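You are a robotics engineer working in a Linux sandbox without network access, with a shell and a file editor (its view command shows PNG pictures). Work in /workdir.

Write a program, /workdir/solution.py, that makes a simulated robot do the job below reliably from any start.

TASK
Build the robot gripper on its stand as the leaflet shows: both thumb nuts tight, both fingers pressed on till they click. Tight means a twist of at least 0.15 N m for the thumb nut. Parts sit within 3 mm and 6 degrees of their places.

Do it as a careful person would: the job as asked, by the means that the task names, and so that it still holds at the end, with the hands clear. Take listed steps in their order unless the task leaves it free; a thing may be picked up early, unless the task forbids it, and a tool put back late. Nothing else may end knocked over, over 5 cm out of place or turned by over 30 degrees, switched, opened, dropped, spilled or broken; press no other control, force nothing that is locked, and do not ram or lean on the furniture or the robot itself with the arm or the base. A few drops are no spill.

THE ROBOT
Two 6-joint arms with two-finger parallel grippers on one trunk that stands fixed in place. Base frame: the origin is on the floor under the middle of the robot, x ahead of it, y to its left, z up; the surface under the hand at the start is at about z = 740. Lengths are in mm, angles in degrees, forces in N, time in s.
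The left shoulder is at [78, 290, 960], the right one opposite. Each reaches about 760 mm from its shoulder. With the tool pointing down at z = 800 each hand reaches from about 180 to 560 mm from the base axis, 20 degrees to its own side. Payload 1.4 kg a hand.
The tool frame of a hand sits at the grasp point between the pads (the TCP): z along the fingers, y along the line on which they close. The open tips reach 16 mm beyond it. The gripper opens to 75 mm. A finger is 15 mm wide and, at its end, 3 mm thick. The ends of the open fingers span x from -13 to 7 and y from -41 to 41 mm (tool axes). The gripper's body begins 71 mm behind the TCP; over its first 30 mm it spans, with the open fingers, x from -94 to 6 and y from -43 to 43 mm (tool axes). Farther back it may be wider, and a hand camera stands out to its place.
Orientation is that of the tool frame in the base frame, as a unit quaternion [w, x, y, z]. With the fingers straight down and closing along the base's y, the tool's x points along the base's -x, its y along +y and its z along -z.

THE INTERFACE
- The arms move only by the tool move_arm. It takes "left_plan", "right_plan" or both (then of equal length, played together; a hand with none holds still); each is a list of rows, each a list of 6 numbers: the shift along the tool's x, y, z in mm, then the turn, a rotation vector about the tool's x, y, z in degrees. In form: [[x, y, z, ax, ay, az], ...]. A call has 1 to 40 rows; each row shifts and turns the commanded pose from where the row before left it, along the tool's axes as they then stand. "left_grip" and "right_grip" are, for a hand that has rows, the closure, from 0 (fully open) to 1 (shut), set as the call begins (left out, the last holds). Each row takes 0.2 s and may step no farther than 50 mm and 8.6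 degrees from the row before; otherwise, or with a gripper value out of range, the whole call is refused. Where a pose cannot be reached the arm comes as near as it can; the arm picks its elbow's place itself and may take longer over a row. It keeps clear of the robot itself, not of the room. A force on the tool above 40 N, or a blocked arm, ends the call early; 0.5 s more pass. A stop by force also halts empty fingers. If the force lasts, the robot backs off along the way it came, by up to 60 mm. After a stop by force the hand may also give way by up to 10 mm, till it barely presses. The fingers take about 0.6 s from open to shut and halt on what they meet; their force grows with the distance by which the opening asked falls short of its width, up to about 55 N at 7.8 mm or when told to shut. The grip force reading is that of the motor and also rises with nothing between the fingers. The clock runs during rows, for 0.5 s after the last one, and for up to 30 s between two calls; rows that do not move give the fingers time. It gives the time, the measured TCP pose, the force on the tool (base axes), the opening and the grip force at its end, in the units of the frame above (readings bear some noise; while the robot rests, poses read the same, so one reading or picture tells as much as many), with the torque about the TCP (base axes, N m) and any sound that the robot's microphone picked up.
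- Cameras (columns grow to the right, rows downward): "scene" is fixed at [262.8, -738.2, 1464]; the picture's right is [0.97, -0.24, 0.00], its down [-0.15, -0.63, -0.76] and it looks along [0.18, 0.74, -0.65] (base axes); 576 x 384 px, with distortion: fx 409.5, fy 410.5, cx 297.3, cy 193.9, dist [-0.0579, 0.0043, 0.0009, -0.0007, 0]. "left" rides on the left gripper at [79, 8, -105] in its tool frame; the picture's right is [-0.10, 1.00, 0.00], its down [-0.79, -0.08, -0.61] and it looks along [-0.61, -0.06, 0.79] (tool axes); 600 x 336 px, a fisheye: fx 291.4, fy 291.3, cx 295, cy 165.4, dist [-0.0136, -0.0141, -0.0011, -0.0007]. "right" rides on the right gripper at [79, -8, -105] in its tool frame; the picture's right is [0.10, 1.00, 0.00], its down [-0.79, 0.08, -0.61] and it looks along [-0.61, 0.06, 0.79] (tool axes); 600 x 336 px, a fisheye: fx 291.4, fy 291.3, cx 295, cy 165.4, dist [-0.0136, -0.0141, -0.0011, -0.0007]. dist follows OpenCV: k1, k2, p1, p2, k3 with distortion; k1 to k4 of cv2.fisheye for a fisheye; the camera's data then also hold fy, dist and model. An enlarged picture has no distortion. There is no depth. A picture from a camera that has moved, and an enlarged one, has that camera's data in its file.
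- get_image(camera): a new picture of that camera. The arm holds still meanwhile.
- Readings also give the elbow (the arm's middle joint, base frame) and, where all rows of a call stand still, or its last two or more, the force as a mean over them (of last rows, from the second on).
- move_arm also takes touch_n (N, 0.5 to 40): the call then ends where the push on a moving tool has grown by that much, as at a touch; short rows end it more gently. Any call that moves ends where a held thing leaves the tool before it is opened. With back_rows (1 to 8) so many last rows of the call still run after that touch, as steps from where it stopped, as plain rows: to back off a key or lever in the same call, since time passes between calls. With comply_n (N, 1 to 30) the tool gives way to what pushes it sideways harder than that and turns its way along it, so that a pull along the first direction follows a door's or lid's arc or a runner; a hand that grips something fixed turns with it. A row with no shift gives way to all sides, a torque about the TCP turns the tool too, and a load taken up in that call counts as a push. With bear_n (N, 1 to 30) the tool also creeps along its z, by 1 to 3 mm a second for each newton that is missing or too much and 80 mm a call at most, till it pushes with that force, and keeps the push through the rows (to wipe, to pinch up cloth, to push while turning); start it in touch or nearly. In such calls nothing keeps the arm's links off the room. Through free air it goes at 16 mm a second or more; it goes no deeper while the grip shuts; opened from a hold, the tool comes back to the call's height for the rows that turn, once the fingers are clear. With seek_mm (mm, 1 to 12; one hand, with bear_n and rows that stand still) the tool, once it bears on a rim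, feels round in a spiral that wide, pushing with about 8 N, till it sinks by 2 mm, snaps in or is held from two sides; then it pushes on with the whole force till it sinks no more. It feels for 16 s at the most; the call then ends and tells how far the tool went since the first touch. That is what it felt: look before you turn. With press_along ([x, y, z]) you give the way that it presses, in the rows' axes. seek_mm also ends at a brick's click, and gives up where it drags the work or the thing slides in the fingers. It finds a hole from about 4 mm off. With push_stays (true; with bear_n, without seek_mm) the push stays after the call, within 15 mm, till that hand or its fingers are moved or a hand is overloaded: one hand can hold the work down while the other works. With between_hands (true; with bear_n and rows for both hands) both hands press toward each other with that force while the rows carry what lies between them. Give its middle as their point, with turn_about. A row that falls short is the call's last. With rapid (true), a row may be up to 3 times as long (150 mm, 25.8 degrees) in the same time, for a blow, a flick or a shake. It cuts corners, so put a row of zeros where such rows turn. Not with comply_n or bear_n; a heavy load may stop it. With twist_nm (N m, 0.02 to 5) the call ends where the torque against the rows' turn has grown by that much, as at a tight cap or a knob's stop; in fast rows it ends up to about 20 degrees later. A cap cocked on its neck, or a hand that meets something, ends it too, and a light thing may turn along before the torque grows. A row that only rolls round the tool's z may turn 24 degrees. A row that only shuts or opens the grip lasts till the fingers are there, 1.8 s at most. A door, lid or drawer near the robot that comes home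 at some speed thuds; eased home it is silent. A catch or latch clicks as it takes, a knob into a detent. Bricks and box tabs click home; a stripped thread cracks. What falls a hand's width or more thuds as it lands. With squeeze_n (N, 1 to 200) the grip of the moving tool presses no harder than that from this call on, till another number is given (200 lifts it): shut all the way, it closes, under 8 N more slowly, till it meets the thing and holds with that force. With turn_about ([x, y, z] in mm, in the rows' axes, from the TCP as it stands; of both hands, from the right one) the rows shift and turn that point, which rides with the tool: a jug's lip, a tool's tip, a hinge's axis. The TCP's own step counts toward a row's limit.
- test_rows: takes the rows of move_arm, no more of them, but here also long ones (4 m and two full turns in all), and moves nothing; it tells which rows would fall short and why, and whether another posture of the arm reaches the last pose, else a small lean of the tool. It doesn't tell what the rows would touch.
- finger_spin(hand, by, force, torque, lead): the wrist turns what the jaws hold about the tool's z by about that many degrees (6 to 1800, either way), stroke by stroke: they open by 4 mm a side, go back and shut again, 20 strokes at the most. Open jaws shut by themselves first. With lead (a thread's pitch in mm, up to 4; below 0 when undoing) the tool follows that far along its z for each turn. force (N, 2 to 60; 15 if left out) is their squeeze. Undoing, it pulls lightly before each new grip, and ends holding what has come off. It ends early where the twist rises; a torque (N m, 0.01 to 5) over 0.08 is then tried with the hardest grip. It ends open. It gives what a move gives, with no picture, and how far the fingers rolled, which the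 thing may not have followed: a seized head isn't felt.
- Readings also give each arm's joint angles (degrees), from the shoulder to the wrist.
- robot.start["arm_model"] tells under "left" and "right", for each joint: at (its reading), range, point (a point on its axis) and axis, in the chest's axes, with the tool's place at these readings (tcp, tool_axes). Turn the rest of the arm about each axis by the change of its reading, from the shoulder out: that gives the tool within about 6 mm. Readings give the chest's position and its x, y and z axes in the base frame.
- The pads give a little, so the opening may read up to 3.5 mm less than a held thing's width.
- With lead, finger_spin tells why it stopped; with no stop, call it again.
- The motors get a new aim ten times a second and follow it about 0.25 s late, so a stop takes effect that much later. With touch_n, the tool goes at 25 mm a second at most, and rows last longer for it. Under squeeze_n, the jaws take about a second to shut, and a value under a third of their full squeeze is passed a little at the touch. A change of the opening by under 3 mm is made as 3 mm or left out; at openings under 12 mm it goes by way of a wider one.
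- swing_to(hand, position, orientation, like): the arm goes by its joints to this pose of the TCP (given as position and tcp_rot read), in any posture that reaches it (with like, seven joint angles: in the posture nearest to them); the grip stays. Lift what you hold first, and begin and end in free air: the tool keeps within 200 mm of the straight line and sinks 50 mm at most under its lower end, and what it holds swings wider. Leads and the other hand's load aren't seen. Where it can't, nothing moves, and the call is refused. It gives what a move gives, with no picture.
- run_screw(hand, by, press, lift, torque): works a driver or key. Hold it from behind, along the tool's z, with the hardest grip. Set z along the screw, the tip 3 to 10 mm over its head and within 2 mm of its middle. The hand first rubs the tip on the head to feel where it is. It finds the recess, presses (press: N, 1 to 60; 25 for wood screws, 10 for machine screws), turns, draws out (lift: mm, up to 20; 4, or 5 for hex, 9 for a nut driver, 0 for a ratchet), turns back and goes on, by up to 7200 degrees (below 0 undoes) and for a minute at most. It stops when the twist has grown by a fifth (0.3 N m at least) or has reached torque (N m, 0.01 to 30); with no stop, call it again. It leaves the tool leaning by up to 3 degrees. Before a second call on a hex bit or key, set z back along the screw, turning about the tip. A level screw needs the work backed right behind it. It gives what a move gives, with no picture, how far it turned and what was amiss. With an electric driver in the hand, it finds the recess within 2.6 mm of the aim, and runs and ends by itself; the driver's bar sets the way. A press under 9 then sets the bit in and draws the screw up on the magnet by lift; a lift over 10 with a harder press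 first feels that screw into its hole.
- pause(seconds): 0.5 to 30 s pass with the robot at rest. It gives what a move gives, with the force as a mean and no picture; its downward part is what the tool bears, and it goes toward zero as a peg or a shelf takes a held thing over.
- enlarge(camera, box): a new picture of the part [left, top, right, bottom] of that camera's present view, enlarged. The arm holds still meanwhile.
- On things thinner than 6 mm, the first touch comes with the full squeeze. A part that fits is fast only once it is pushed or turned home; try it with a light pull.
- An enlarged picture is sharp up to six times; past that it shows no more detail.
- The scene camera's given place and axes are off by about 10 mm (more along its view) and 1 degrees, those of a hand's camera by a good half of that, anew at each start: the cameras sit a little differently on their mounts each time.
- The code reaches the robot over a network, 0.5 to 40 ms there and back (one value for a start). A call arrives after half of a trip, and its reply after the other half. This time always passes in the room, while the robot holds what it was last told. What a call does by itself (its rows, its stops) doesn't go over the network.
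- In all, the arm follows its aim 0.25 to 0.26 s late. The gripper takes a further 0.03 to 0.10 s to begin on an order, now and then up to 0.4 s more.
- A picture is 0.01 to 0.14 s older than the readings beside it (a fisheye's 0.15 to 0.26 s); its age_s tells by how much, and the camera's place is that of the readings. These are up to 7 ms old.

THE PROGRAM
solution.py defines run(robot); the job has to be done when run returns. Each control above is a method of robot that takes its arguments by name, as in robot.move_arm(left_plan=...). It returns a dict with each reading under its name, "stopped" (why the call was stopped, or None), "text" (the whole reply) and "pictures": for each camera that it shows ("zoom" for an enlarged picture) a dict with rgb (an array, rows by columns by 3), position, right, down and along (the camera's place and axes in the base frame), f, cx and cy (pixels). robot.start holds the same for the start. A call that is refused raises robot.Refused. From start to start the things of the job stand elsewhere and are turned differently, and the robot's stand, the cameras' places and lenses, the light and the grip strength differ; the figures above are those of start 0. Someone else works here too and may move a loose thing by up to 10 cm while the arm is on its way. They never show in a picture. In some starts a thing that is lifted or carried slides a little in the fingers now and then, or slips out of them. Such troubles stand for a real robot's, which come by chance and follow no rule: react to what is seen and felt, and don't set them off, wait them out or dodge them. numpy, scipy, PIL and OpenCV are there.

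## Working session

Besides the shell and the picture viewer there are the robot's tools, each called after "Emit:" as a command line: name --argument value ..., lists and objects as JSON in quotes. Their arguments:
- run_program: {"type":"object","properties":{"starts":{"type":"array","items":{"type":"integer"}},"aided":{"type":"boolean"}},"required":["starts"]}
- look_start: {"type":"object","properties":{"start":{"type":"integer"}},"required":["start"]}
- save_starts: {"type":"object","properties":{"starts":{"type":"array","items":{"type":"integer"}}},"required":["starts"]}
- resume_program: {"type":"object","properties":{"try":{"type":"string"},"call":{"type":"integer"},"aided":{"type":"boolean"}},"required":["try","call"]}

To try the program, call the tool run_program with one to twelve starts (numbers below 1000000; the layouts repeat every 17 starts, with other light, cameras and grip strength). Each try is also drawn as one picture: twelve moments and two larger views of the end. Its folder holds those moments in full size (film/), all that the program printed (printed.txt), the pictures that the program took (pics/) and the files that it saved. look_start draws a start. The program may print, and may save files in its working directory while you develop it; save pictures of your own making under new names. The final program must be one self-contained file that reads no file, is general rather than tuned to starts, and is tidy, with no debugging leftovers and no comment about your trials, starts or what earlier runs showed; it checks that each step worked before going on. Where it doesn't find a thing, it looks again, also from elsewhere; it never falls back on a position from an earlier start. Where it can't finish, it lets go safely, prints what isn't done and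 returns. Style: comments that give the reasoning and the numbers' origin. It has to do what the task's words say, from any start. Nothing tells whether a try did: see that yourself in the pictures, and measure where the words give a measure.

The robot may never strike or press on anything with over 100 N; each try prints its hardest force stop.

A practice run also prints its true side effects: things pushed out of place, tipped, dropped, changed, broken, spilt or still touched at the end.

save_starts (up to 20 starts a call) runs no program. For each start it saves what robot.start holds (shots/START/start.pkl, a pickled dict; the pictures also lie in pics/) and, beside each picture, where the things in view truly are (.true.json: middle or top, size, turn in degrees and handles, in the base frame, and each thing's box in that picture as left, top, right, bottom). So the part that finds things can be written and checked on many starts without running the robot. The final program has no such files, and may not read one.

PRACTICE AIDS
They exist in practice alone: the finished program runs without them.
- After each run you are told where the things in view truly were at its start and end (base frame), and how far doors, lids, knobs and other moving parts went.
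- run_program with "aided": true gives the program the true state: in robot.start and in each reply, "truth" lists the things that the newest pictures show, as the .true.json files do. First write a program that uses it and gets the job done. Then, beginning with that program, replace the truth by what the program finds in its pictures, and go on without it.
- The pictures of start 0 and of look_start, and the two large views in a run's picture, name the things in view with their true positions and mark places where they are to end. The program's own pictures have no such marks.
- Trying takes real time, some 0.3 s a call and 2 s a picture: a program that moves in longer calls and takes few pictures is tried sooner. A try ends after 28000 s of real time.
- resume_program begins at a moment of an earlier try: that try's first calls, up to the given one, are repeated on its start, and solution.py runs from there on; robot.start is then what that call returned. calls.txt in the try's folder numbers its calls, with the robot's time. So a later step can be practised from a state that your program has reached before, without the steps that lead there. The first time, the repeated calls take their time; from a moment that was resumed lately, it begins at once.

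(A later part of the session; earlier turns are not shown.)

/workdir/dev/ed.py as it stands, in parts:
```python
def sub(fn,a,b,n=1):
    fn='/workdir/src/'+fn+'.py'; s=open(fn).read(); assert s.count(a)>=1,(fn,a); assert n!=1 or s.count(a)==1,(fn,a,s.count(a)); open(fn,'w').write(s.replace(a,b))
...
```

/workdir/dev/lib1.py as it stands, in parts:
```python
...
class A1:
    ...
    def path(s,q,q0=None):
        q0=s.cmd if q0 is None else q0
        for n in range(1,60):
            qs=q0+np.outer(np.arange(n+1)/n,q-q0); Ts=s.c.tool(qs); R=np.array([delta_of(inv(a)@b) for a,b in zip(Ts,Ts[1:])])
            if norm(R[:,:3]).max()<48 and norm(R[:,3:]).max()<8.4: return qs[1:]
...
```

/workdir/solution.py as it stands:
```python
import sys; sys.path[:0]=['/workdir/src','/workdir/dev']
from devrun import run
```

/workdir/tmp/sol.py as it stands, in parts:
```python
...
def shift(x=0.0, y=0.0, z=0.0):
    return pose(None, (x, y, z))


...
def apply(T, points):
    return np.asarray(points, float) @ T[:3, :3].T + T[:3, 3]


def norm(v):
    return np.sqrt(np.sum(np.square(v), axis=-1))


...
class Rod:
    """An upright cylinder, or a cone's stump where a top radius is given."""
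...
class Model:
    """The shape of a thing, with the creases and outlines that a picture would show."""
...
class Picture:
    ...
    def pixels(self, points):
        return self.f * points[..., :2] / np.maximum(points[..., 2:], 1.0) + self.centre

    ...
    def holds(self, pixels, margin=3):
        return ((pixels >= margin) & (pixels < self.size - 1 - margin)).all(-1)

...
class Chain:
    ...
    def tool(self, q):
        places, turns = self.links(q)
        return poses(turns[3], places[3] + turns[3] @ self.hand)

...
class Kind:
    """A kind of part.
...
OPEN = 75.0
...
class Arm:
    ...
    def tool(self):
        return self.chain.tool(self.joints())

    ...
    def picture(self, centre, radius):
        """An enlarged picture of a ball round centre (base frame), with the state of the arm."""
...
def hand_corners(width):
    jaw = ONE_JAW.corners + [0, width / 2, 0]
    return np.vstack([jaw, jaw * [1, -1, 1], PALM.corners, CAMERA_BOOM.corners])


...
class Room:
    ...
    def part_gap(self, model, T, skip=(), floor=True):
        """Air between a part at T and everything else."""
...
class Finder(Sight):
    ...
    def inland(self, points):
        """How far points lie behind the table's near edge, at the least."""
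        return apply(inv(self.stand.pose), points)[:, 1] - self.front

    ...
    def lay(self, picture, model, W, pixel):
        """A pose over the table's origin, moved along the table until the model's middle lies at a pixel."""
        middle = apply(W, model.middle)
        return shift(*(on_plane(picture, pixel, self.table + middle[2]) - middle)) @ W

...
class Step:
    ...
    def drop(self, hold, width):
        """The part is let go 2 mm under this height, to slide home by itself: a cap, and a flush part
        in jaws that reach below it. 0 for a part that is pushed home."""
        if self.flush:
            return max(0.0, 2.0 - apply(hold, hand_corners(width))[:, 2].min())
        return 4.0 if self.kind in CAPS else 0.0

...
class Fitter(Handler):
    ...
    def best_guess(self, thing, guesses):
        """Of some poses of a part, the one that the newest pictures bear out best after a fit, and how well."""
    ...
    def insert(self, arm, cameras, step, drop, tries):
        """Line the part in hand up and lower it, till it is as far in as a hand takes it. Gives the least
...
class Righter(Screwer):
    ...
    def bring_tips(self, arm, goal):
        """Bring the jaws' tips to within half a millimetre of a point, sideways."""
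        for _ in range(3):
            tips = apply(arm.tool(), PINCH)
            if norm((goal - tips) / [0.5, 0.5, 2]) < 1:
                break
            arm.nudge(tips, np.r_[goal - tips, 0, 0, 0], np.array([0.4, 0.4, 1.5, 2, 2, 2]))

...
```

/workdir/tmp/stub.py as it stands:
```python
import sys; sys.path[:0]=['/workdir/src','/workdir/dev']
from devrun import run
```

```bash
cd /workdir && grep -n "for attempt\|count," src/g_look.py src/h_find.py; grep -n "second" src/j_work.py | head -20; grep -n "spread" src/*.py; cat dev/ed.py; cat dev/build.py; cat dev/head.txt
```

```text
src/g_look.py:158:            for attempt in range(2 * views):
src/h_find.py:148:        count, labels, boxes, _ = cv2.connectedComponentsWithStats(mask)
src/h_find.py:318:        for attempt in range(3):
274:        first, second = sorted(self.arms, key=lambda arm: norm(target - arm.chain.foot))
554:        """See whether a part that was let go at a height has got to its seat. If it hasn't by a second
558:        for second, limit in enumerate((2.2, 2.5)):
559:            if second:
src/b_fit.py:122:        self.spread = np.sqrt(np.diag(covariance))
src/b_fit.py:126:def fit(terms, places, spread, reaches=(14, 7, 3), spacing=5.0):
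src/b_fit.py:130:    camera. spread: how far each parameter is expected to lie from zero. Each edge point is drawn to
src/b_fit.py:133:    spread = np.asarray(spread, float)
src/b_fit.py:134:    values, prior = np.zeros(len(spread)), np.diag(spread ** -2.0)
src/b_fit.py:142:            return Fit(values, np.diag(spread ** 2), counts, [0.0] * len(terms))
src/e_arm.py:15:# What sets the true pose apart from the read one, with usual values and their spread: the joints'
src/g_look.py:9:def lock_on(picture, model, guesses, reach, hiders, spread):
src/g_look.py:14:        result = fit([(picture, model, hiders)], lambda v: [change @ T @ delta(v)], spread)
src/h_find.py:29:def settle(picture, model, W, hiders, spread, reaches=(9, 5, 3)):
src/h_find.py:30:    """Fit a model that stands near W (base frame); spread is about its middle, in base axes."""
src/h_find.py:33:    result = fit([(picture, model, hiders)], lambda v: [back @ moved(v)], spread, reaches=reaches)
src/j_work.py:19:    def locate(self, arm, thing, reach, spread, rivals=()):
src/j_work.py:23:        hiders, back, weight = self.hiders(picture, [thing]), inv(picture.pose), np.array(spread[:3]) ** -2.0
src/j_work.py:27:            # Of the places on that line of sight, take the one that the spread makes likeliest.
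src/j_work.py:30:            W, result = settle(picture, model, shift(*slid) @ W, hiders, spread, (14, 7, 3))
src/j_work.py:332:        spread = [([0.7] * 3 + [0.1] * 3) if arm.fixed else ([2.5] * 3 + [0.4] * 3) for arm in arms]
src/j_work.py:333:        spread += [slip * np.array([1.5, 0.5, 1.5, 1, 2, 1] if holder else [1, 1, 1, 2, 2, 2]), [1.2, 0.6, 0.3, 2, 1, 1.5]]
src/j_work.py:334:        spread += [[0.4, 0.4, 0.3]] * len(stack)
src/j_work.py:353:        result = fit(terms, places, np.concatenate(spread), (16, 8, 3), 6.0)
def sub(fn,a,b,n=1):
    fn='/workdir/src/'+fn+'.py'; s=open(fn).read(); assert s.count(a)>=1,(fn,a); assert n!=1 or s.count(a)==1,(fn,a,s.count(a)); open(fn,'w').write(s.replace(a,b))
def between(fn,a,b,new):
    """replace from the start of a up to (not including) b"""
    fn='/workdir/src/'+fn+'.py'; s=open(fn).read(); assert s.count(a)==1,(fn,a,s.count(a)); i=s.index(a); j=s.index(b,i+1) if b else len(s); open(fn,'w').write(s[:i]+new+s[j:])
"""concatenate the modules into one file without the dev lines"""
import re,glob,sys
HEAD=open('/workdir/dev/head.txt').read()
out=[]
for fn in sorted(glob.glob('/workdir/src/[a-z]_*.py')):
    lines=[l for l in open(fn).read().split('\n') if not l.rstrip().endswith('# dev') and not re.match(r'(from \S+ import |import )',l)]
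    out.append('\n'.join(lines).strip('\n'))
s=HEAD.rstrip('\n')+'\n\n\n'+'\n\n\n'.join(out)+'\n'
s=re.sub(r'\n{4,}','\n\n\n',s)
s=re.sub(r'\n{3}(?= )','\n\n',s)
open(sys.argv[1],'w').write(s)
compile(s,'solution','exec')
print(len(s.split('\n')),'lines; longest',max(map(len,s.split('\n'))))
"""Builds the robot gripper on its stand, in the order of the leaflet.

The hands' cameras do all the measuring: solid models of the kit are fitted to the edges in enlarged
pictures. The stand gives the arms' errors; a planner chooses the grips; both cameras watch each part
go in; and every step is checked before the next one begins. Lengths are in mm, angles in degrees.
"""
from copy import copy
from functools import cached_property, lru_cache
from itertools import islice, product

import cv2
import numpy as np
from scipy.optimize import least_squares
from scipy.spatial import ConvexHull
from scipy.spatial.transform import Rotation
```

```bash
cd /workdir && sed -n 110,175p src/b_fit.py; sed -n 266,285p src/j_work.py; sed -n 128,134p src/e_arm.py; sed -n 180,184p src/h_find.py; sed -n 113,117p src/i_grasp.py; sed -n 171,175p src/i_grasp.py; sed -n 185,189p src/i_grasp.py; sed -n 261,264p src/j_work.py; sed -n 561,565p src/j_work.py; sed -n 101,104p src/d_shapes.py; grep -n "\.spread" dev/*.py | head
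```

```text
    strength = np.maximum(here - 2.2 * slant[:, 1:-1] - 1.0, 0)
    belief = peak * strength / (strength + 3.0)
    best = np.argsort(-belief, 1)[:, :6]
    return np.take_along_axis(offset, best, 1), np.take_along_axis(belief, best, 1)


class Fit:
    """What fit() found: parameters, their covariance, and per term the count of visible edge points
    and the share of them that lie on an edge of the picture."""

    def __init__(self, values, covariance, counts, shares):
        self.values, self.covariance, self.counts, self.shares = values, covariance, counts, shares
        self.spread = np.sqrt(np.diag(covariance))
        self.share = float(np.dot(counts, shares) / max(1, sum(counts)))


def fit(terms, places, spread, reaches=(14, 7, 3), spacing=5.0):
    """Fit parameters so that model edges fall on picture edges.

    terms: (picture, model, what may hide it) each; places(values) gives each term's pose in its
    camera. spread: how far each parameter is expected to lie from zero. Each edge point is drawn to
    all picture edges within its reach by a weight that narrows step by step, so that a wrong
    neighbour does not hold it."""
    spread = np.asarray(spread, float)
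    values, prior = np.zeros(len(spread)), np.diag(spread ** -2.0)
    edges, moved = None, 0.0
    for reach in reaches:
        now = places(values)
        if edges is None or moved > 5:
            edges, moved = [visible_edges(*term[:2], T, term[2], spacing) for term, T in zip(terms, now)], 0.0
        counts = [len(points) for points, _ in edges]
        if not any(counts):
            return Fit(values, np.diag(spread ** 2), counts, [0.0] * len(terms))
        nudged = np.array([places(values + 1e-3 * e) for e in np.eye(len(values))])
        rows, marks = [], []
        for k, ((picture, _, _), (points, normals)) in enumerate(zip(terms, edges)):
            if len(points):
                pixels = picture.pixels(apply(now[k], points))
                others = picture.pixels(np.swapaxes(nudged[:, k, :3, :3] @ points.T + nudged[:, k, :3, 3:], 1, 2))
                rows.append(((others - pixels) * normals).sum(-1).T / 1e-3)
                marks.append(edge_marks(picture, pixels, normals, reach))
        rows, (offsets, beliefs) = np.vstack(rows), (np.vstack(v) for v in zip(*marks))
        step = np.zeros(len(values))
        for width in np.repeat(np.geomspace(reach / 2, max(0.7, reach / 6), 4), 3):
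            weight = beliefs * np.exp(-0.5 * ((offsets - (rows @ step)[:, None]) / width) ** 2)
            total = weight.sum(1)
            aim = (weight * offsets).sum(1) / np.maximum(total, 1e-9)
            # Neighbouring points err alike, so each counts as a tenth of a measurement.
            trust = 0.1 * total / (total + 0.15) / width ** 2
            information = rows.T @ (rows * trust[:, None]) + prior
            step = np.linalg.solve(information, rows.T @ (trust * aim) - prior @ values)
        values, moved = values + step, moved + np.abs(rows @ step).max()
    on_edge = np.minimum(1.5 * (beliefs * np.exp(-0.5 * ((offsets - (rows @ step)[:, None]) / 1.2) ** 2)).max(1), 1)
    shares = [float(s.mean()) if len(s) else 0.0 for s in np.split(on_edge, np.cumsum(counts)[:-1])]
    return Fit(values, np.linalg.inv(information), counts, shares)


def shift_scores(picture, solids, reach, others, coarse):
    """Slide the edges of (model, pose in the camera) pairs over the picture, by up to reach pixels in
    steps of coarse. Gives the edge points, and a map of how many of them meet an edge at each shift."""
    edges = [visible_edges(picture, model, T, [s for s in (*solids, *others) if s[1] is not T], 7.0) for model, T in solids]
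    points = np.vstack([apply(T, points) for (points, _), (_, T) in zip(edges, solids)])
    normals = np.vstack([normals for _, normals in edges])
    maps = direction_maps(picture, coarse)
    r = int(reach / coarse) + 1
    padded = np.pad(maps, ((0, 0), (r, r), (r, r)))
        watcher.forget_fix()
        found = self.go_first(watcher, q[picks], costs)
        LOG(' watcher', found, len(q), len(picks), norm(focus - watcher.camera()[:3, 3]), hidden(watcher.tool()), unit(focus - watcher.camera()[:3, 3]) @ unit(focus - (tools[0] @ arm.mount())[:3, 3]))  # dev
        return [watcher] if found else []

    def watch_with_both(self, thing, below=0):
        """Point both cameras at a part of the assembly, or at a spot below it, from different sides."""
        target = thing.middle() - below * Z
        first, second = sorted(self.arms, key=lambda arm: norm(target - arm.chain.foot))
        first.forget_fix()
        if not self.look_at(first, target, 60, (230, 330), (25, 55)):
            raise Halt("no view of the %s" % thing.kind.name)
        return [first] + self.post_watcher(first, [first.tool()], thing, shift(0, 0, -below) @ thing.pose)

    def under(self, step):
        """The parts that rock and slide together under a step's part, from the lowest up."""
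        return self.under(step.on) + [self.placed[step.on]] if step.on and step.on.kind in LOOSE else []

    def observe(self, arms, thing, step, slip=1.0, margin=12):
        """Fit the assembly and a part to a picture from each of the arms. This corrects the arms for the
        (shoulder, elbow, _, wrist), turns = self.told.links(np.nan_to_num(read))
        balls = wrist[..., None, :] + (self.told.hand + GUARD_BALLS[:, :3]) @ np.swapaxes(turns[3], -1, -2)
        front, low, high = GUARD_BEAM
        beam = np.hypot(np.maximum(balls[..., 0] - front, 0), np.maximum(np.abs(balls[..., 2] - (low + high) / 2) - (high - low) / 2, 0))
        to, along = balls - shoulder[..., None, :], unit(elbow - shoulder)[..., None, :]
        upper = norm(to - np.maximum((to * along).sum(-1), -60)[..., None] * along) - UPPER_ARM_RADIUS
        return np.minimum(self.chain.margin(read), ((np.minimum(beam, upper) - GUARD_BALLS[:, 3]).min(-1) - 8) / 3)
            if likely * (1 + covered) > best[0]:
                level = pose(rot_z(heading(W @ inv(rest)))) @ rest
                best = likely * (1 + covered), likely, self.lay(picture, model, level, picture.pixels(apply(back @ W, model.middle)))
        return best

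            T = self.tools[s, h]
            if self.step:
                way = [shift(0, 0, up) @ T for up in np.arange(self.step.drop(self.holds.tools[h], width), self.step.clear + 8, 15)]
            else:
                way = [T, T @ shift(0, 0, -0.4 * STANDOFF), T @ shift(0, 0, -STANDOFF), shift(0, 0, 15) @ T]
                    W = pose(rot_z(angle)) @ rest
                    W = shift(*spot) @ shift(*-apply(W, kind.model.middle)[:2]) @ W
                    if self.inland(apply(W, kind.model.corners)).min() > 0 and self.part_gap(kind.model, W, [thing], floor=False) > 15:
                        cost = (k > (kind is FINGER)) + 2.0 * (kind is BOARD) + max(300 - spot[0], 0) / 40
                        found.append((W, cost))

        def site(arm, W, at=None, **more):
            failed = [(thing.kind.turns @ T)[:, None, :3, :3] for one, T, seated in self.shunned if one is arm and seated == bool(at)]
            alike = sum(np.linalg.norm(holds.tools[:, :3, :3] - R, axis=(2, 3)).min(0) < 0.4 for R in failed)
            extra = (REGRASP + 2 if at else 2.5) * alike * ~(holds.taken & self.fresh_grip)

        apart = np.min([self.arms_gap(watcher, q, b) for b in busy], 0) > 40
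        apart &= (watcher.chain.tool(q)[:, 2, :3] @ hand_corners(OPEN).T).min(1) + watcher.chain.tool(q)[:, 2, 3] > self.table + 45
        picks = np.flatnonzero(apart)[np.argsort(costs[apart])[:200]]
                cameras = self.watch_with_both(thing)
            self.observe(cameras, thing, step, 1.5)
            thing.pose, score = self.best_guess(thing, [shift(0, 0, up) @ thing.pose for up in np.arange(0, max(height, 0) + 1.5, 3)])
            seat, miss = self.offset(thing, step)
            LOG('SEATED', thing.kind.name, miss, score)  # dev

NUT = Kind("thumb nut", 2, "brass", Model([Rod(0, 0, 7, 0, 7, "brass"), Rod(0, 0, 10.9, 7, 18, "brass")], [Rod(0, 0, 3.28, 0, 18)]),
           0, [(Y, 22, (0, 0, 12), 0), (Y, 22, (0, 0, 17.5), 2)], [UP, OVER, rot_y(90), rot_y(60)])
```

```bash
cd /workdir && cat > tmp/e1.py <<'EOF'
import sys; sys.path.insert(0,'/workdir/dev')
from ed import *
sub('g_look','for attempt in range(2 * views):','for _ in range(2 * views):')
sub('h_find','count, labels, boxes, _ = cv2','_, labels, boxes, _ = cv2')
sub('h_find','        for attempt in range(3):','        for _ in range(3):')
sub('j_work','first, second = sorted(self.arms, key=lambda arm: norm(target - arm.chain.foot))','first = min(self.arms, key=lambda arm: norm(target - arm.chain.foot))')
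sub('b_fit','        self.spread = np.sqrt(np.diag(covariance))\n','')
sub('d_shapes','''NUT = Kind("thumb nut", 2, "brass", Model([Rod(0, 0, 7, 0, 7, "brass"), Rod(0, 0, 10.9, 7, 18, "brass")], [Rod(0, 0, 3.28, 0, 18)]),
''','''NUT = Kind("thumb nut", 2, "brass",
           Model([Rod(0, 0, 7, 0, 7, "brass"), Rod(0, 0, 10.9, 7, 18, "brass")], [Rod(0, 0, 3.28, 0, 18)]),
''')
sub('e_arm','''        beam = np.hypot(np.maximum(balls[..., 0] - front, 0), np.maximum(np.abs(balls[..., 2] - (low + high) / 2) - (high - low) / 2, 0))
''','''        past = np.abs(balls[..., 2] - (low + high) / 2) - (high - low) / 2
        beam = np.hypot(np.maximum(balls[..., 0] - front, 0), np.maximum(past, 0))
''')
sub('h_find','''                best = likely * (1 + covered), likely, self.lay(picture, model, level, picture.pixels(apply(back @ W, model.middle)))
''','''                pixel = picture.pixels(apply(back @ W, model.middle))
                best = likely * (1 + covered), likely, self.lay(picture, model, level, pixel)
''')
sub('i_grasp','''                way = [shift(0, 0, up) @ T for up in np.arange(self.step.drop(self.holds.tools[h], width), self.step.clear + 8, 15)]
''','''                heights = np.arange(self.step.drop(self.holds.tools[h], width), self.step.clear + 8, 15)
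                way = [shift(0, 0, up) @ T for up in heights]
''')
sub('i_grasp','''                    if self.inland(apply(W, kind.model.corners)).min() > 0 and self.part_gap(kind.model, W, [thing], floor=False) > 15:
''','''                    on_table = self.inland(apply(W, kind.model.corners)).min() > 0
                    if on_table and self.part_gap(kind.model, W, [thing], floor=False) > 15:
''')
sub('i_grasp','''            failed = [(thing.kind.turns @ T)[:, None, :3, :3] for one, T, seated in self.shunned if one is arm and seated == bool(at)]
''','''            failed = [(thing.kind.turns @ T)[:, None, :3, :3] for one, T, seated in self.shunned
                      if one is arm and seated == bool(at)]
''')
sub('j_work','''        apart &= (watcher.chain.tool(q)[:, 2, :3] @ hand_corners(OPEN).T).min(1) + watcher.chain.tool(q)[:, 2, 3] > self.table + 45
''','''        upward = watcher.chain.tool(q)[:, 2]
        apart &= (upward[:, :3] @ hand_corners(OPEN).T).min(1) + upward[:, 3] > self.table + 45
''')
sub('j_work','''            thing.pose, score = self.best_guess(thing, [shift(0, 0, up) @ thing.pose for up in np.arange(0, max(height, 0) + 1.5, 3)])
''','''            guesses = [shift(0, 0, up) @ thing.pose for up in np.arange(0, max(height, 0) + 1.5, 3)]
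            thing.pose, score = self.best_guess(thing, guesses)
''')
EOF
grep -n "attempt" src/g_look.py src/h_find.py; sed -n 548,572p src/j_work.py; sed -n 120,131p src/e_arm.py; python tmp/e1.py && python dev/build.py tmp/sol.py && python dev/lint.py tmp/sol.py; grep -n "LOG\|DATA(\|KEEP(" tmp/sol.py | head
```

```text
src/g_look.py:158:            for attempt in range(2 * views):
src/h_find.py:318:        for attempt in range(3):
        arm.push(apply(step.seat(self), step.socket), 4 * Z)
        arm.relax(2)
        self.observe(cameras, arm.held[0], step)
        return self.offset(arm.held[0], step)[1][2] < 0.8

    def check_seat(self, cameras, thing, step, height, least=0.12):
        """See whether a part that was let go at a height has got to its seat. If it hasn't by a second
        look from elsewhere either, it counts as loose again."""
        start = thing.pose
        # The task allows 3 mm and 6 degrees; two cameras measure to about 0.5 mm and 1 degree.
        for second, limit in enumerate((2.2, 2.5)):
            if second:
                thing.pose = start
                cameras = self.watch_with_both(thing)
            self.observe(cameras, thing, step, 1.5)
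            thing.pose, score = self.best_guess(thing, [shift(0, 0, up) @ thing.pose for up in np.arange(0, max(height, 0) + 1.5, 3)])
            seat, miss = self.offset(thing, step)
            LOG('SEATED', thing.kind.name, miss, score)  # dev
            if score >= least and norm(miss[:3]) < limit + (len(cameras) < 2) and norm(miss[3:]) < 5.5:
                thing.built, self.placed[step] = True, thing
                # Whichever of its equal turns it has, the next part goes on as the leaflet shows.
                thing.pose = shift(*miss[:2], 0) @ (step.seat(self) if thing.kind.period else seat) @ pose(rot_z(miss[5]))
                return
        if score < least:
            self.lose(thing, "the %s is not to be seen in its seat")

    def camera(self):
        return self.tool() @ self.mount()

    def margin(self, q):
        """Degrees from true joint angles to the limits, which hold for the read ones; 3 mm to the
        robot's guard count as a degree."""
        read = q - self.errors[:6]
        (shoulder, elbow, _, wrist), turns = self.told.links(np.nan_to_num(read))
        balls = wrist[..., None, :] + (self.told.hand + GUARD_BALLS[:, :3]) @ np.swapaxes(turns[3], -1, -2)
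        front, low, high = GUARD_BEAM
        beam = np.hypot(np.maximum(balls[..., 0] - front, 0), np.maximum(np.abs(balls[..., 2] - (low + high) / 2) - (high - low) / 2, 0))
3098 lines; longest 130
```

```bash
cd /workdir && cp -r src tmp/src_2010 && cp solution.py dev/stub.py && cp tmp/sol.py solution.py && python -c "import solution; print('ok')"
```

```text
ok
```

Emit:
run_program --starts '[204,205,206,207,208,209,210,211,212,213,214,215]'

```text
start 204: the program ran to its end; ended at 1478 s after 1061 calls; force stops 0; side effects: none; picture: runs/056_start204/film.png
truly, at the start (base frame, mm): gear motor middle [417.0, 171.0, 769.0], turned 158.0 degrees; driver board middle [565.0, 219.0, 764.0], turned -102.0 degrees; capacitor middle [284.0, 62.0, 755.0], turned 88.0 degrees; gripper shell middle [556.0, 348.0, 763.0], turned -17.0 degrees; guide deck middle [418.0, 301.0, 748.0], turned -78.0 degrees; brass pinion middle [418.0, -31.0, 750.0], turned -167.0 degrees; slotted cover middle [624.0, -335.0, 761.0], turned -89.0 degrees; toothed rack middle [631.0, 443.0, 757.0], turned -6.0 degrees; finger pad middle [425.0, -357.0, 753.0], turned 33.0 degrees; toothed rack middle [429.0, 489.0, 757.0], turned 157.0 degrees; finger pad middle [348.0, -51.0, 753.0], turned -125.0 degrees; camera mast middle [554.0, 169.0, 776.0], turned -102.0 degrees; wrist camera middle [491.0, -240.0, 752.0], turned -38.0 degrees; thumb nut middle [552.0, -122.0, 749.0], turned -80.0 degrees; gripper finger middle [426.0, 48.0, 748.0], turned -168.0 degrees; thumb nut middle [421.0, -221.0, 749.0], turned -147.0 degrees
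truly, at the end (base frame, mm): gear motor middle [515.0, 4.0, 808.0], turned 112.0 degrees; capacitor middle [516.0, -27.0, 794.0], turned 30.0 degrees; gripper shell middle [515.0, 6.0, 799.0], turned -90.0 degrees; guide deck middle [515.0, 6.0, 830.0], turned -90.0 degrees; brass pinion middle [515.0, 4.0, 838.0], turned -119.0 degrees; slotted cover middle [515.0, 6.0, 841.0], turned 90.0 degrees; toothed rack middle [497.0, 23.0, 845.0], turned -89.0 degrees; finger pad middle [514.0, -17.0, 906.0], turned 89.0 degrees; toothed rack middle [532.0, -12.0, 845.0], turned 90.0 degrees; finger pad middle [515.0, 29.0, 906.0], turned -88.0 degrees; camera mast middle [457.0, 5.0, 802.0], turned -90.0 degrees; wrist camera middle [458.0, 5.0, 835.0], turned -90.0 degrees; thumb nut middle [515.0, 66.0, 853.0], turned 147.0 degrees; gripper finger middle [506.0, 29.0, 882.0], turned -88.0 degrees; thumb nut middle [515.0, -56.0, 853.0], turned 125.0 degrees; gripper finger middle [522.0, -17.0, 882.0], turned 89.0 degrees
The gripper is built.

start 205: the program ran to its end; ended at 1304 s after 937 calls; force stops 0; side effects: none; picture: runs/056_start205/film.png
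truly, at the start (base frame, mm): gear motor middle [286.0, -205.0, 769.0], turned 149.0 degrees; driver board middle [474.0, 117.0, 764.0], turned -113.0 degrees; capacitor middle [356.0, -200.0, 755.0], turned 72.0 degrees; gripper shell middle [661.0, 236.0, 763.0], turned 7.0 degrees; guide deck middle [268.0, 281.0, 748.0], turned 2.0 degrees; brass pinion middle [225.0, -96.0, 750.0], turned 13.0 degrees; slotted cover middle [545.0, -455.0, 761.0], turned -69.0 degrees; toothed rack middle [358.0, 434.0, 757.0], turned 41.0 degrees; finger pad middle [298.0, -129.0, 753.0], turned -1.0 degrees; toothed rack middle [248.0, 124.0, 757.0], turned 175.0 degrees; finger pad middle [344.0, -266.0, 753.0], turned -142.0 degrees; camera mast middle [454.0, 70.0, 776.0], turned -113.0 degrees; wrist camera middle [340.0, -511.0, 752.0], turned -135.0 degrees; thumb nut middle [535.0, -106.0, 749.0], turned -179.0 degrees; gripper finger middle [267.0, -302.0, 748.0], turned 178.0 degrees; thumb nut middle [479.0, -85.0, 749.0], turned 47.0 degrees
truly, at the end (base frame, mm): gear motor middle [414.0, -95.0, 808.0], turned 58.0 degrees; driver board middle [415.0, -64.0, 797.0], turned -90.0 degrees; capacitor middle [415.0, -127.0, 794.0], turned -14.0 degrees; gripper shell middle [416.0, -96.0, 799.0], turned -90.0 degrees; guide deck middle [416.0, -95.0, 830.0], turned -90.0 degrees; brass pinion middle [415.0, -95.0, 838.0], turned 48.0 degrees; slotted cover middle [414.0, -96.0, 841.0], turned 90.0 degrees; toothed rack middle [433.0, -112.0, 845.0], turned 90.0 degrees; finger pad middle [416.0, -73.0, 906.0], turned -89.0 degrees; toothed rack middle [398.0, -79.0, 845.0], turned -91.0 degrees; finger pad middle [415.0, -118.0, 906.0], turned -89.0 degrees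; camera mast middle [357.0, -95.0, 802.0], turned -89.0 degrees; wrist camera middle [357.0, -95.0, 835.0], turned -89.0 degrees; thumb nut middle [415.0, -156.0, 853.0], turned -150.0 degrees; gripper finger middle [423.0, -118.0, 882.0], turned 91.0 degrees; thumb nut middle [415.0, -34.0, 853.0], turned -174.0 degrees
The gripper is built.

start 206: the program ran to its end; ended at 1423 s after 1002 calls; force stops 0; side effects: none; picture: runs/056_start206/film.png
truly, at the start (base frame, mm): gear motor middle [595.0, 271.0, 769.0], turned 105.0 degrees; driver board middle [529.0, 191.0, 764.0], turned -59.0 degrees; capacitor middle [256.0, 274.0, 755.0], turned -142.0 degrees; gripper shell middle [657.0, 392.0, 763.0], turned 38.0 degrees; guide deck middle [453.0, 376.0, 748.0], turned -144.0 degrees; brass pinion middle [388.0, 498.0, 750.0], turned 158.0 degrees; slotted cover middle [597.0, -281.0, 761.0], turned -89.0 degrees; toothed rack middle [401.0, 237.0, 757.0], turned -44.0 degrees; finger pad middle [529.0, -234.0, 753.0], turned 1.0 degrees; toothed rack middle [550.0, 18.0, 757.0], turned -67.0 degrees; finger pad middle [312.0, 10.0, 753.0], turned -53.0 degrees; camera mast middle [555.0, 147.0, 776.0], turned -59.0 degrees; wrist camera middle [281.0, -115.0, 752.0], turned -83.0 degrees; thumb nut middle [420.0, -174.0, 749.0], turned -60.0 degrees; gripper finger middle [268.0, 188.0, 748.0], turned -139.0 degrees; thumb nut middle [405.0, -53.0, 749.0], turned -75.0 degrees
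truly, at the end (base frame, mm): driver board middle [466.0, 87.0, 797.0], turned -90.0 degrees; capacitor middle [465.0, 23.0, 794.0], turned -171.0 degrees; gripper shell middle [465.0, 55.0, 799.0], turned -90.0 degrees; guide deck middle [465.0, 55.0, 830.0], turned 90.0 degrees; brass pinion middle [465.0, 55.0, 838.0], turned -125.0 degrees; slotted cover middle [465.0, 56.0, 841.0], turned -90.0 degrees; toothed rack middle [448.0, 72.0, 845.0], turned -90.0 degrees; finger pad middle [464.0, 33.0, 906.0], turned -90.0 degrees; toothed rack middle [482.0, 38.0, 845.0], turned 90.0 degrees; finger pad middle [466.0, 77.0, 906.0], turned -90.0 degrees; camera mast middle [407.0, 55.0, 802.0], turned -1.0 degrees; wrist camera middle [406.0, 55.0, 835.0], turned -91.0 degrees; thumb nut middle [465.0, -6.0, 853.0], turned -110.0 degrees; gripper finger middle [457.0, 77.0, 882.0], turned -90.0 degrees; thumb nut middle [465.0, 116.0, 853.0], turned -123.0 degrees; gripper finger middle [472.0, 33.0, 882.0], turned 90.0 degrees
The gripper is built.

start 207: the program ran to its end; ended at 1587 s after 1235 calls; force stops 0; side effects: none; picture: runs/056_start207/film.png
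truly, at the start (base frame, mm): gear motor middle [369.0, -59.0, 769.0], turned 110.0 degrees; driver board middle [584.0, 126.0, 764.0], turned -92.0 degrees; capacitor middle [434.0, 42.0, 755.0], turned 116.0 degrees; gripper shell middle [603.0, 268.0, 763.0], turned 163.0 degrees; guide deck middle [407.0, 335.0, 748.0], turned -100.0 degrees; brass pinion middle [323.0, -3.0, 750.0], turned -84.0 degrees; slotted cover middle [574.0, -423.0, 761.0], turned -86.0 degrees; toothed rack middle [276.0, 412.0, 757.0], turned 167.0 degrees; finger pad middle [358.0, -349.0, 753.0], turned 140.0 degrees; toothed rack middle [447.0, 161.0, 757.0], turned 41.0 degrees; finger pad middle [295.0, -214.0, 753.0], turned 109.0 degrees; camera mast middle [582.0, 75.0, 776.0], turned -92.0 degrees; wrist camera middle [336.0, 154.0, 752.0], turned 19.0 degrees; thumb nut middle [542.0, -313.0, 749.0], turned 29.0 degrees; gripper finger middle [304.0, -142.0, 748.0], turned -125.0 degrees; thumb nut middle [265.0, -392.0, 749.0], turned -136.0 degrees
truly, at the end (base frame, mm): gear motor middle [465.0, -45.0, 808.0], turned 64.0 degrees; driver board middle [465.0, -14.0, 797.0], turned -90.0 degrees; capacitor middle [466.0, -77.0, 794.0], turned -109.0 degrees; gripper shell middle [465.0, -45.0, 799.0], turned 90.0 degrees; guide deck middle [465.0, -45.0, 830.0], turned 90.0 degrees; brass pinion middle [465.0, -45.0, 838.0], turned -45.0 degrees; slotted cover middle [465.0, -46.0, 841.0], turned 90.0 degrees; toothed rack middle [482.0, -61.0, 845.0], turned 90.0 degrees; finger pad middle [464.0, -66.0, 906.0], turned 90.0 degrees; toothed rack middle [448.0, -29.0, 845.0], turned -90.0 degrees; finger pad middle [467.0, -25.0, 906.0], turned 90.0 degrees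; camera mast middle [407.0, -46.0, 802.0], turned -90.0 degrees; wrist camera middle [406.0, -46.0, 835.0], turned 90.0 degrees; thumb nut middle [465.0, 16.0, 853.0], turned 43.0 degrees; gripper finger middle [472.0, -66.0, 882.0], turned 89.0 degrees; thumb nut middle [465.0, -106.0, 853.0], turned 145.0 degrees
The gripper is built.

start 208: the program ran to its end; ended at 1522 s after 1098 calls; force stops 0; side effects: none; picture: runs/056_start208/film.png
truly, at the start (base frame, mm): gear motor middle [404.0, -16.0, 769.0], turned -89.0 degrees; driver board middle [515.0, 148.0, 764.0], turned -126.0 degrees; capacitor middle [470.0, 40.0, 755.0], turned -145.0 degrees; gripper shell middle [631.0, 332.0, 763.0], turned -126.0 degrees; guide deck middle [451.0, 403.0, 748.0], turned -22.0 degrees; brass pinion middle [308.0, 243.0, 750.0], turned -151.0 degrees; slotted cover middle [497.0, -430.0, 761.0], turned -111.0 degrees; toothed rack middle [331.0, 60.0, 757.0], turned 41.0 degrees; finger pad middle [343.0, -55.0, 753.0], turned -70.0 degrees; toothed rack middle [306.0, 332.0, 757.0], turned 91.0 degrees; finger pad middle [327.0, -464.0, 753.0], turned -41.0 degrees; camera mast middle [485.0, 107.0, 776.0], turned -126.0 degrees; wrist camera middle [563.0, -143.0, 752.0], turned 8.0 degrees; thumb nut middle [415.0, -258.0, 749.0], turned 47.0 degrees; gripper finger middle [514.0, -293.0, 748.0], turned 4.0 degrees; thumb nut middle [303.0, -393.0, 749.0], turned 34.0 degrees
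truly, at the end (base frame, mm): gear motor middle [465.0, -45.0, 808.0], turned -91.0 degrees; driver board middle [464.0, -12.0, 797.0], turned 90.0 degrees; capacitor middle [465.0, -77.0, 794.0], turned 63.0 degrees; gripper shell middle [465.0, -46.0, 799.0], turned 90.0 degrees; guide deck middle [464.0, -45.0, 830.0], turned -90.0 degrees; brass pinion middle [465.0, -45.0, 838.0], turned 97.0 degrees; slotted cover middle [464.0, -44.0, 841.0], turned -90.0 degrees; toothed rack middle [447.0, -27.0, 845.0], turned -88.0 degrees; finger pad middle [466.0, -22.0, 906.0], turned -89.0 degrees; toothed rack middle [482.0, -63.0, 845.0], turned 89.0 degrees; finger pad middle [463.0, -68.0, 906.0], turned -90.0 degrees; camera mast middle [407.0, -45.0, 802.0], turned -90.0 degrees; wrist camera middle [407.0, -45.0, 835.0], turned -90.0 degrees; thumb nut middle [465.0, 16.0, 853.0], turned 145.0 degrees; gripper finger middle [472.0, -68.0, 882.0], turned 89.0 degrees; thumb nut middle [465.0, -106.0, 853.0], turned -112.0 degrees
The gripper is built.

start 209: the program ran to its end; ended at 1448 s after 1078 calls; force stops 0; side effects: none; picture: runs/056_start209/film.png
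truly, at the start (base frame, mm): gear motor middle [244.0, 161.0, 769.0], turned 76.0 degrees; driver board middle [555.0, 206.0, 764.0], turned -61.0 degrees; capacitor middle [448.0, 449.0, 755.0], turned 139.0 degrees; gripper shell middle [458.0, 331.0, 763.0], turned -160.0 degrees; guide deck middle [329.0, 498.0, 748.0], turned 99.0 degrees; brass pinion middle [244.0, 324.0, 750.0], turned -100.0 degrees; slotted cover middle [433.0, -214.0, 761.0], turned -107.0 degrees; toothed rack middle [255.0, 259.0, 757.0], turned 136.0 degrees; finger pad middle [349.0, -208.0, 753.0], turned 48.0 degrees; toothed rack middle [313.0, 37.0, 757.0], turned 75.0 degrees; finger pad middle [702.0, -257.0, 753.0], turned 99.0 degrees; camera mast middle [580.0, 162.0, 776.0], turned -61.0 degrees; wrist camera middle [531.0, -176.0, 752.0], turned 69.0 degrees; thumb nut middle [417.0, 244.0, 749.0], turned -29.0 degrees; gripper finger middle [372.0, -29.0, 748.0], turned -85.0 degrees; thumb nut middle [493.0, -68.0, 749.0], turned 116.0 degrees
truly, at the end (base frame, mm): gear motor middle [464.0, 55.0, 808.0], turned -166.0 degrees; driver board middle [465.0, 86.0, 797.0], turned -90.0 degrees; capacitor middle [465.0, 22.0, 794.0], turned 50.0 degrees; gripper shell middle [466.0, 54.0, 799.0], turned 90.0 degrees; guide deck middle [464.0, 55.0, 830.0], turned -90.0 degrees; brass pinion middle [465.0, 55.0, 838.0], turned -3.0 degrees; slotted cover middle [465.0, 55.0, 841.0], turned -90.0 degrees; toothed rack middle [482.0, 40.0, 845.0], turned 89.0 degrees; finger pad middle [466.0, 76.0, 906.0], turned 91.0 degrees; toothed rack middle [447.0, 70.0, 845.0], turned -90.0 degrees; finger pad middle [463.0, 35.0, 906.0], turned 89.0 degrees; camera mast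 middle [407.0, 54.0, 802.0], turned -1.0 degrees; wrist camera middle [408.0, 55.0, 835.0], turned 90.0 degrees; thumb nut middle [465.0, 116.0, 853.0], turned -13.0 degrees; gripper finger middle [457.0, 76.0, 882.0], turned -89.0 degrees; thumb nut middle [465.0, -6.0, 853.0], turned 73.0 degrees
The gripper is built.

start 210: the program ran to its end; ended at 1535 s after 1134 calls; force stops 0; side effects: none; picture: runs/056_start210/film.png
truly, at the start (base frame, mm): gear motor middle [500.0, 216.0, 769.0], turned -100.0 degrees; driver board middle [578.0, 351.0, 764.0], turned -114.0 degrees; capacitor middle [571.0, 128.0, 755.0], turned -50.0 degrees; gripper shell middle [315.0, 351.0, 763.0], turned 72.0 degrees; guide deck middle [539.0, 456.0, 748.0], turned 150.0 degrees; brass pinion middle [430.0, 195.0, 750.0], turned 31.0 degrees; slotted cover middle [514.0, -217.0, 761.0], turned -77.0 degrees; toothed rack middle [454.0, 600.0, 757.0], turned 23.0 degrees; finger pad middle [553.0, 13.0, 753.0], turned 146.0 degrees; toothed rack middle [350.0, 208.0, 757.0], turned -124.0 degrees; finger pad middle [380.0, -189.0, 753.0], turned -133.0 degrees; camera mast middle [557.0, 305.0, 776.0], turned -114.0 degrees; wrist camera middle [376.0, 60.0, 752.0], turned -172.0 degrees; thumb nut middle [234.0, -68.0, 749.0], turned -77.0 degrees; gripper finger middle [234.0, -127.0, 748.0], turned 159.0 degrees; thumb nut middle [240.0, 4.0, 749.0], turned 60.0 degrees
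truly, at the end (base frame, mm): gear motor middle [465.0, 106.0, 808.0], turned 168.0 degrees; capacitor middle [465.0, 73.0, 794.0], turned 129.0 degrees; gripper shell middle [465.0, 105.0, 799.0], turned -90.0 degrees; guide deck middle [464.0, 106.0, 830.0], turned 90.0 degrees; brass pinion middle [464.0, 106.0, 838.0], turned -162.0 degrees; slotted cover middle [465.0, 106.0, 841.0], turned 90.0 degrees; toothed rack middle [482.0, 87.0, 845.0], turned 91.0 degrees; finger pad middle [463.0, 82.0, 906.0], turned 91.0 degrees; toothed rack middle [447.0, 121.0, 845.0], turned -90.0 degrees; finger pad middle [467.0, 126.0, 906.0], turned -91.0 degrees; camera mast middle [407.0, 105.0, 802.0], turned -90.0 degrees; wrist camera middle [407.0, 104.0, 835.0], turned 88.0 degrees; thumb nut middle [465.0, 44.0, 853.0], turned 142.0 degrees; gripper finger middle [472.0, 82.0, 882.0], turned 91.0 degrees; thumb nut middle [465.0, 166.0, 853.0], turned 9.0 degrees; gripper finger middle [458.0, 126.0, 882.0], turned -90.0 degrees
The gripper is built.

start 211: the program ran to its end; ended at 1440 s after 1079 calls; force stops 0; side effects: none; picture: runs/056_start211/film.png
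truly, at the start (base frame, mm): gear motor middle [409.0, -49.0, 769.0], turned 75.0 degrees; driver board middle [645.0, 164.0, 764.0], turned -98.0 degrees; capacitor middle [340.0, -70.0, 755.0], turned 151.0 degrees; gripper shell middle [384.0, 84.0, 763.0], turned 173.0 degrees; guide deck middle [516.0, 130.0, 748.0], turned 100.0 degrees; brass pinion middle [573.0, 282.0, 750.0], turned -136.0 degrees; slotted cover middle [540.0, -448.0, 761.0], turned -101.0 degrees; toothed rack middle [409.0, 242.0, 757.0], turned -105.0 degrees; finger pad middle [533.0, -247.0, 753.0], turned 33.0 degrees; toothed rack middle [328.0, 232.0, 757.0], turned -112.0 degrees; finger pad middle [598.0, -311.0, 753.0], turned 100.0 degrees; camera mast middle [638.0, 113.0, 776.0], turned -98.0 degrees; wrist camera middle [405.0, -281.0, 752.0], turned 81.0 degrees; thumb nut middle [526.0, -312.0, 749.0], turned -63.0 degrees; gripper finger middle [695.0, -13.0, 748.0], turned 156.0 degrees; thumb nut middle [463.0, -499.0, 749.0], turned -150.0 degrees
truly, at the end (base frame, mm): gear motor middle [564.0, -95.0, 808.0], turned 90.0 degrees; capacitor middle [565.0, -127.0, 794.0], turned 105.0 degrees; gripper shell middle [565.0, -94.0, 799.0], turned -90.0 degrees; guide deck middle [564.0, -94.0, 830.0], turned -90.0 degrees; brass pinion middle [564.0, -95.0, 838.0], turned 128.0 degrees; slotted cover middle [564.0, -96.0, 841.0], turned 90.0 degrees; toothed rack middle [547.0, -80.0, 845.0], turned -89.0 degrees; finger pad middle [566.0, -74.0, 906.0], turned 91.0 degrees; toothed rack middle [581.0, -113.0, 845.0], turned 91.0 degrees; finger pad middle [564.0, -118.0, 906.0], turned 91.0 degrees; camera mast middle [507.0, -95.0, 802.0], turned -90.0 degrees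; wrist camera middle [507.0, -95.0, 835.0], turned 90.0 degrees; thumb nut middle [565.0, -34.0, 853.0], turned -62.0 degrees; gripper finger middle [572.0, -118.0, 882.0], turned 91.0 degrees; thumb nut middle [565.0, -156.0, 853.0], turned 107.0 degrees; gripper finger middle [557.0, -75.0, 882.0], turned -89.0 degrees
The gripper is built.

start 212: the program ran to its end; ended at 1401 s after 1079 calls; force stops 0; side effects: none; picture: runs/056_start212/film.png
truly, at the start (base frame, mm): gear motor middle [534.0, -172.0, 769.0], turned -170.0 degrees; driver board middle [439.0, 147.0, 764.0], turned -88.0 degrees; capacitor middle [504.0, -28.0, 755.0], turned -115.0 degrees; gripper shell middle [441.0, 347.0, 763.0], turned -47.0 degrees; guide deck middle [308.0, 395.0, 748.0], turned -96.0 degrees; brass pinion middle [536.0, 126.0, 750.0], turned 58.0 degrees; slotted cover middle [602.0, -343.0, 761.0], turned -121.0 degrees; toothed rack middle [203.0, 375.0, 757.0], turned 107.0 degrees; finger pad middle [210.0, -438.0, 753.0], turned -43.0 degrees; toothed rack middle [386.0, 102.0, 757.0], turned -90.0 degrees; finger pad middle [427.0, -443.0, 753.0], turned 40.0 degrees; camera mast middle [441.0, 97.0, 776.0], turned -88.0 degrees; wrist camera middle [276.0, -363.0, 752.0], turned 160.0 degrees; thumb nut middle [266.0, -202.0, 749.0], turned -112.0 degrees; gripper finger middle [241.0, 4.0, 748.0], turned 53.0 degrees; thumb nut middle [444.0, -137.0, 749.0], turned -41.0 degrees
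truly, at the end (base frame, mm): driver board middle [415.0, -14.0, 797.0], turned -90.0 degrees; capacitor middle [415.0, -77.0, 794.0], turned -131.0 degrees; gripper shell middle [416.0, -45.0, 799.0], turned -90.0 degrees; guide deck middle [414.0, -46.0, 830.0], turned 90.0 degrees; brass pinion middle [414.0, -45.0, 838.0], turned -44.0 degrees; slotted cover middle [415.0, -46.0, 841.0], turned -90.0 degrees; toothed rack middle [432.0, -63.0, 845.0], turned 91.0 degrees; finger pad middle [414.0, -68.0, 906.0], turned -88.0 degrees; toothed rack middle [397.0, -28.0, 845.0], turned -89.0 degrees; finger pad middle [415.0, -22.0, 906.0], turned 91.0 degrees; camera mast middle [357.0, -44.0, 802.0], turned -89.0 degrees; wrist camera middle [357.0, -45.0, 835.0], turned -89.0 degrees; thumb nut middle [415.0, -106.0, 853.0], turned 109.0 degrees; gripper finger middle [422.0, -68.0, 882.0], turned 92.0 degrees; thumb nut middle [415.0, 16.0, 853.0], turned -176.0 degrees; gripper finger middle [407.0, -23.0, 882.0], turned -89.0 degrees
The gripper is built.

start 213: the program ran to its end; ended at 1304 s after 947 calls; force stops 0; side effects: none; picture: runs/056_start213/film.png
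truly, at the start (base frame, mm): gear motor middle [356.0, 17.0, 769.0], turned -148.0 degrees; driver board middle [562.0, 195.0, 764.0], turned -100.0 degrees; capacitor middle [398.0, -85.0, 755.0], turned 2.0 degrees; gripper shell middle [448.0, 507.0, 763.0], turned -84.0 degrees; guide deck middle [335.0, 493.0, 748.0], turned 79.0 degrees; brass pinion middle [266.0, 119.0, 750.0], turned 138.0 degrees; slotted cover middle [472.0, -186.0, 761.0], turned -87.0 degrees; toothed rack middle [274.0, 298.0, 757.0], turned 111.0 degrees; finger pad middle [250.0, -394.0, 753.0], turned -162.0 degrees; toothed rack middle [322.0, 131.0, 757.0], turned -104.0 degrees; finger pad middle [396.0, -33.0, 753.0], turned 135.0 degrees; camera mast middle [553.0, 145.0, 776.0], turned -100.0 degrees; wrist camera middle [486.0, -375.0, 752.0], turned 92.0 degrees; thumb nut middle [374.0, -145.0, 749.0], turned -71.0 degrees; gripper finger middle [356.0, -206.0, 748.0], turned 33.0 degrees; thumb nut middle [556.0, -189.0, 749.0], turned 78.0 degrees
truly, at the end (base frame, mm): gear motor middle [464.0, 55.0, 808.0], turned -85.0 degrees; driver board middle [465.0, 87.0, 797.0], turned -90.0 degrees; capacitor middle [465.0, 23.0, 794.0], turned -88.0 degrees; gripper shell middle [465.0, 55.0, 799.0], turned 90.0 degrees; guide deck middle [464.0, 56.0, 830.0], turned -90.0 degrees; brass pinion middle [464.0, 55.0, 838.0], turned 157.0 degrees; slotted cover middle [465.0, 54.0, 841.0], turned -90.0 degrees; toothed rack middle [482.0, 40.0, 845.0], turned 91.0 degrees; finger pad middle [464.0, 35.0, 906.0], turned -88.0 degrees; toothed rack middle [447.0, 72.0, 845.0], turned -90.0 degrees; finger pad middle [466.0, 78.0, 906.0], turned 91.0 degrees; camera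 mast middle [408.0, 55.0, 802.0], turned -90.0 degrees; wrist camera middle [407.0, 55.0, 835.0], turned 90.0 degrees; thumb nut middle [465.0, 116.0, 853.0], turned -149.0 degrees; gripper finger middle [457.0, 78.0, 882.0], turned -89.0 degrees; thumb nut middle [465.0, -6.0, 853.0], turned 29.0 degrees
The gripper is built.

start 214: the program ran to its end; ended at 1419 s after 1083 calls; force stops 0; side effects: none; picture: runs/056_start214/film.png
truly, at the start (base frame, mm): gear motor middle [358.0, -232.0, 769.0], turned -120.0 degrees; driver board middle [549.0, 171.0, 764.0], turned -87.0 degrees; capacitor middle [326.0, 110.0, 755.0], turned -106.0 degrees; gripper shell middle [542.0, 272.0, 763.0], turned 34.0 degrees; guide deck middle [321.0, 278.0, 748.0], turned 111.0 degrees; brass pinion middle [282.0, 39.0, 750.0], turned -92.0 degrees; slotted cover middle [519.0, -314.0, 761.0], turned -73.0 degrees; toothed rack middle [416.0, 99.0, 757.0], turned -89.0 degrees; finger pad middle [350.0, -371.0, 753.0], turned 30.0 degrees; toothed rack middle [557.0, -59.0, 757.0], turned 98.0 degrees; finger pad middle [554.0, -453.0, 753.0], turned -90.0 degrees; camera mast middle [551.0, 120.0, 776.0], turned -87.0 degrees; wrist camera middle [272.0, -429.0, 752.0], turned 126.0 degrees; thumb nut middle [414.0, -339.0, 749.0], turned -4.0 degrees; gripper finger middle [251.0, -350.0, 748.0], turned 13.0 degrees; thumb nut middle [297.0, -153.0, 749.0], turned -134.0 degrees
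truly, at the end (base frame, mm): gear motor middle [464.0, -45.0, 808.0], turned 173.0 degrees; capacitor middle [466.0, -77.0, 794.0], turned 33.0 degrees; gripper shell middle [465.0, -45.0, 799.0], turned -90.0 degrees; guide deck middle [465.0, -45.0, 830.0], turned 90.0 degrees; brass pinion middle [465.0, -45.0, 838.0], turned -105.0 degrees; slotted cover middle [464.0, -45.0, 841.0], turned 90.0 degrees; toothed rack middle [448.0, -29.0, 845.0], turned -90.0 degrees; finger pad middle [466.0, -24.0, 906.0], turned 90.0 degrees; toothed rack middle [482.0, -61.0, 845.0], turned 90.0 degrees; finger pad middle [464.0, -67.0, 906.0], turned -88.0 degrees; camera mast middle [408.0, -45.0, 802.0], turned 0.0 degrees; wrist camera middle [408.0, -45.0, 835.0], turned -90.0 degrees; thumb nut middle [465.0, -106.0, 853.0], turned -126.0 degrees; gripper finger middle [472.0, -66.0, 882.0], turned 92.0 degrees; thumb nut middle [465.0, 16.0, 853.0], turned 180.0 degrees; gripper finger middle [457.0, -24.0, 882.0], turned -90.0 degrees
The gripper is built.

start 215: the program ran to its end; ended at 1450 s after 1065 calls; force stops 0; side effects: none; picture: runs/056_start215/film.png
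truly, at the start (base frame, mm): gear motor middle [598.0, -2.0, 769.0], turned 13.0 degrees; driver board middle [441.0, 155.0, 764.0], turned -55.0 degrees; capacitor middle [334.0, -194.0, 755.0], turned 166.0 degrees; gripper shell middle [453.0, 411.0, 763.0], turned 120.0 degrees; guide deck middle [324.0, 385.0, 748.0], turned 93.0 degrees; brass pinion middle [550.0, 37.0, 750.0], turned 106.0 degrees; slotted cover middle [413.0, -333.0, 761.0], turned -76.0 degrees; toothed rack middle [239.0, 357.0, 757.0], turned -135.0 degrees; finger pad middle [255.0, -247.0, 753.0], turned 41.0 degrees; toothed rack middle [294.0, 203.0, 757.0], turned -113.0 degrees; finger pad middle [540.0, -103.0, 753.0], turned -167.0 degrees; camera mast middle [470.0, 113.0, 776.0], turned -55.0 degrees; wrist camera middle [307.0, -78.0, 752.0], turned -116.0 degrees; thumb nut middle [361.0, -67.0, 749.0], turned -178.0 degrees; gripper finger middle [532.0, -176.0, 748.0], turned 166.0 degrees; thumb nut middle [518.0, -29.0, 749.0], turned 74.0 degrees
truly, at the end (base frame, mm): driver board middle [464.0, -14.0, 797.0], turned -90.0 degrees; capacitor middle [465.0, -77.0, 794.0], turned 74.0 degrees; gripper shell middle [465.0, -45.0, 799.0], turned 90.0 degrees; guide deck middle [465.0, -44.0, 830.0], turned -91.0 degrees; brass pinion middle [465.0, -45.0, 838.0], turned 91.0 degrees; slotted cover middle [465.0, -44.0, 841.0], turned 90.0 degrees; toothed rack middle [482.0, -62.0, 845.0], turned 91.0 degrees; finger pad middle [467.0, -23.0, 906.0], turned -88.0 degrees; toothed rack middle [448.0, -29.0, 845.0], turned -91.0 degrees; finger pad middle [465.0, -68.0, 906.0], turned -88.0 degrees; camera mast middle [407.0, -45.0, 802.0], turned 0.0 degrees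; wrist camera middle [407.0, -45.0, 835.0], turned -90.0 degrees; thumb nut middle [465.0, 16.0, 853.0], turned 135.0 degrees; gripper finger middle [458.0, -23.0, 882.0], turned -89.0 degrees; thumb nut middle [465.0, -106.0, 853.0], turned -49.0 degrees; gripper finger middle [473.0, -68.0, 882.0], turned 92.0 degrees
The gripper is built.
```

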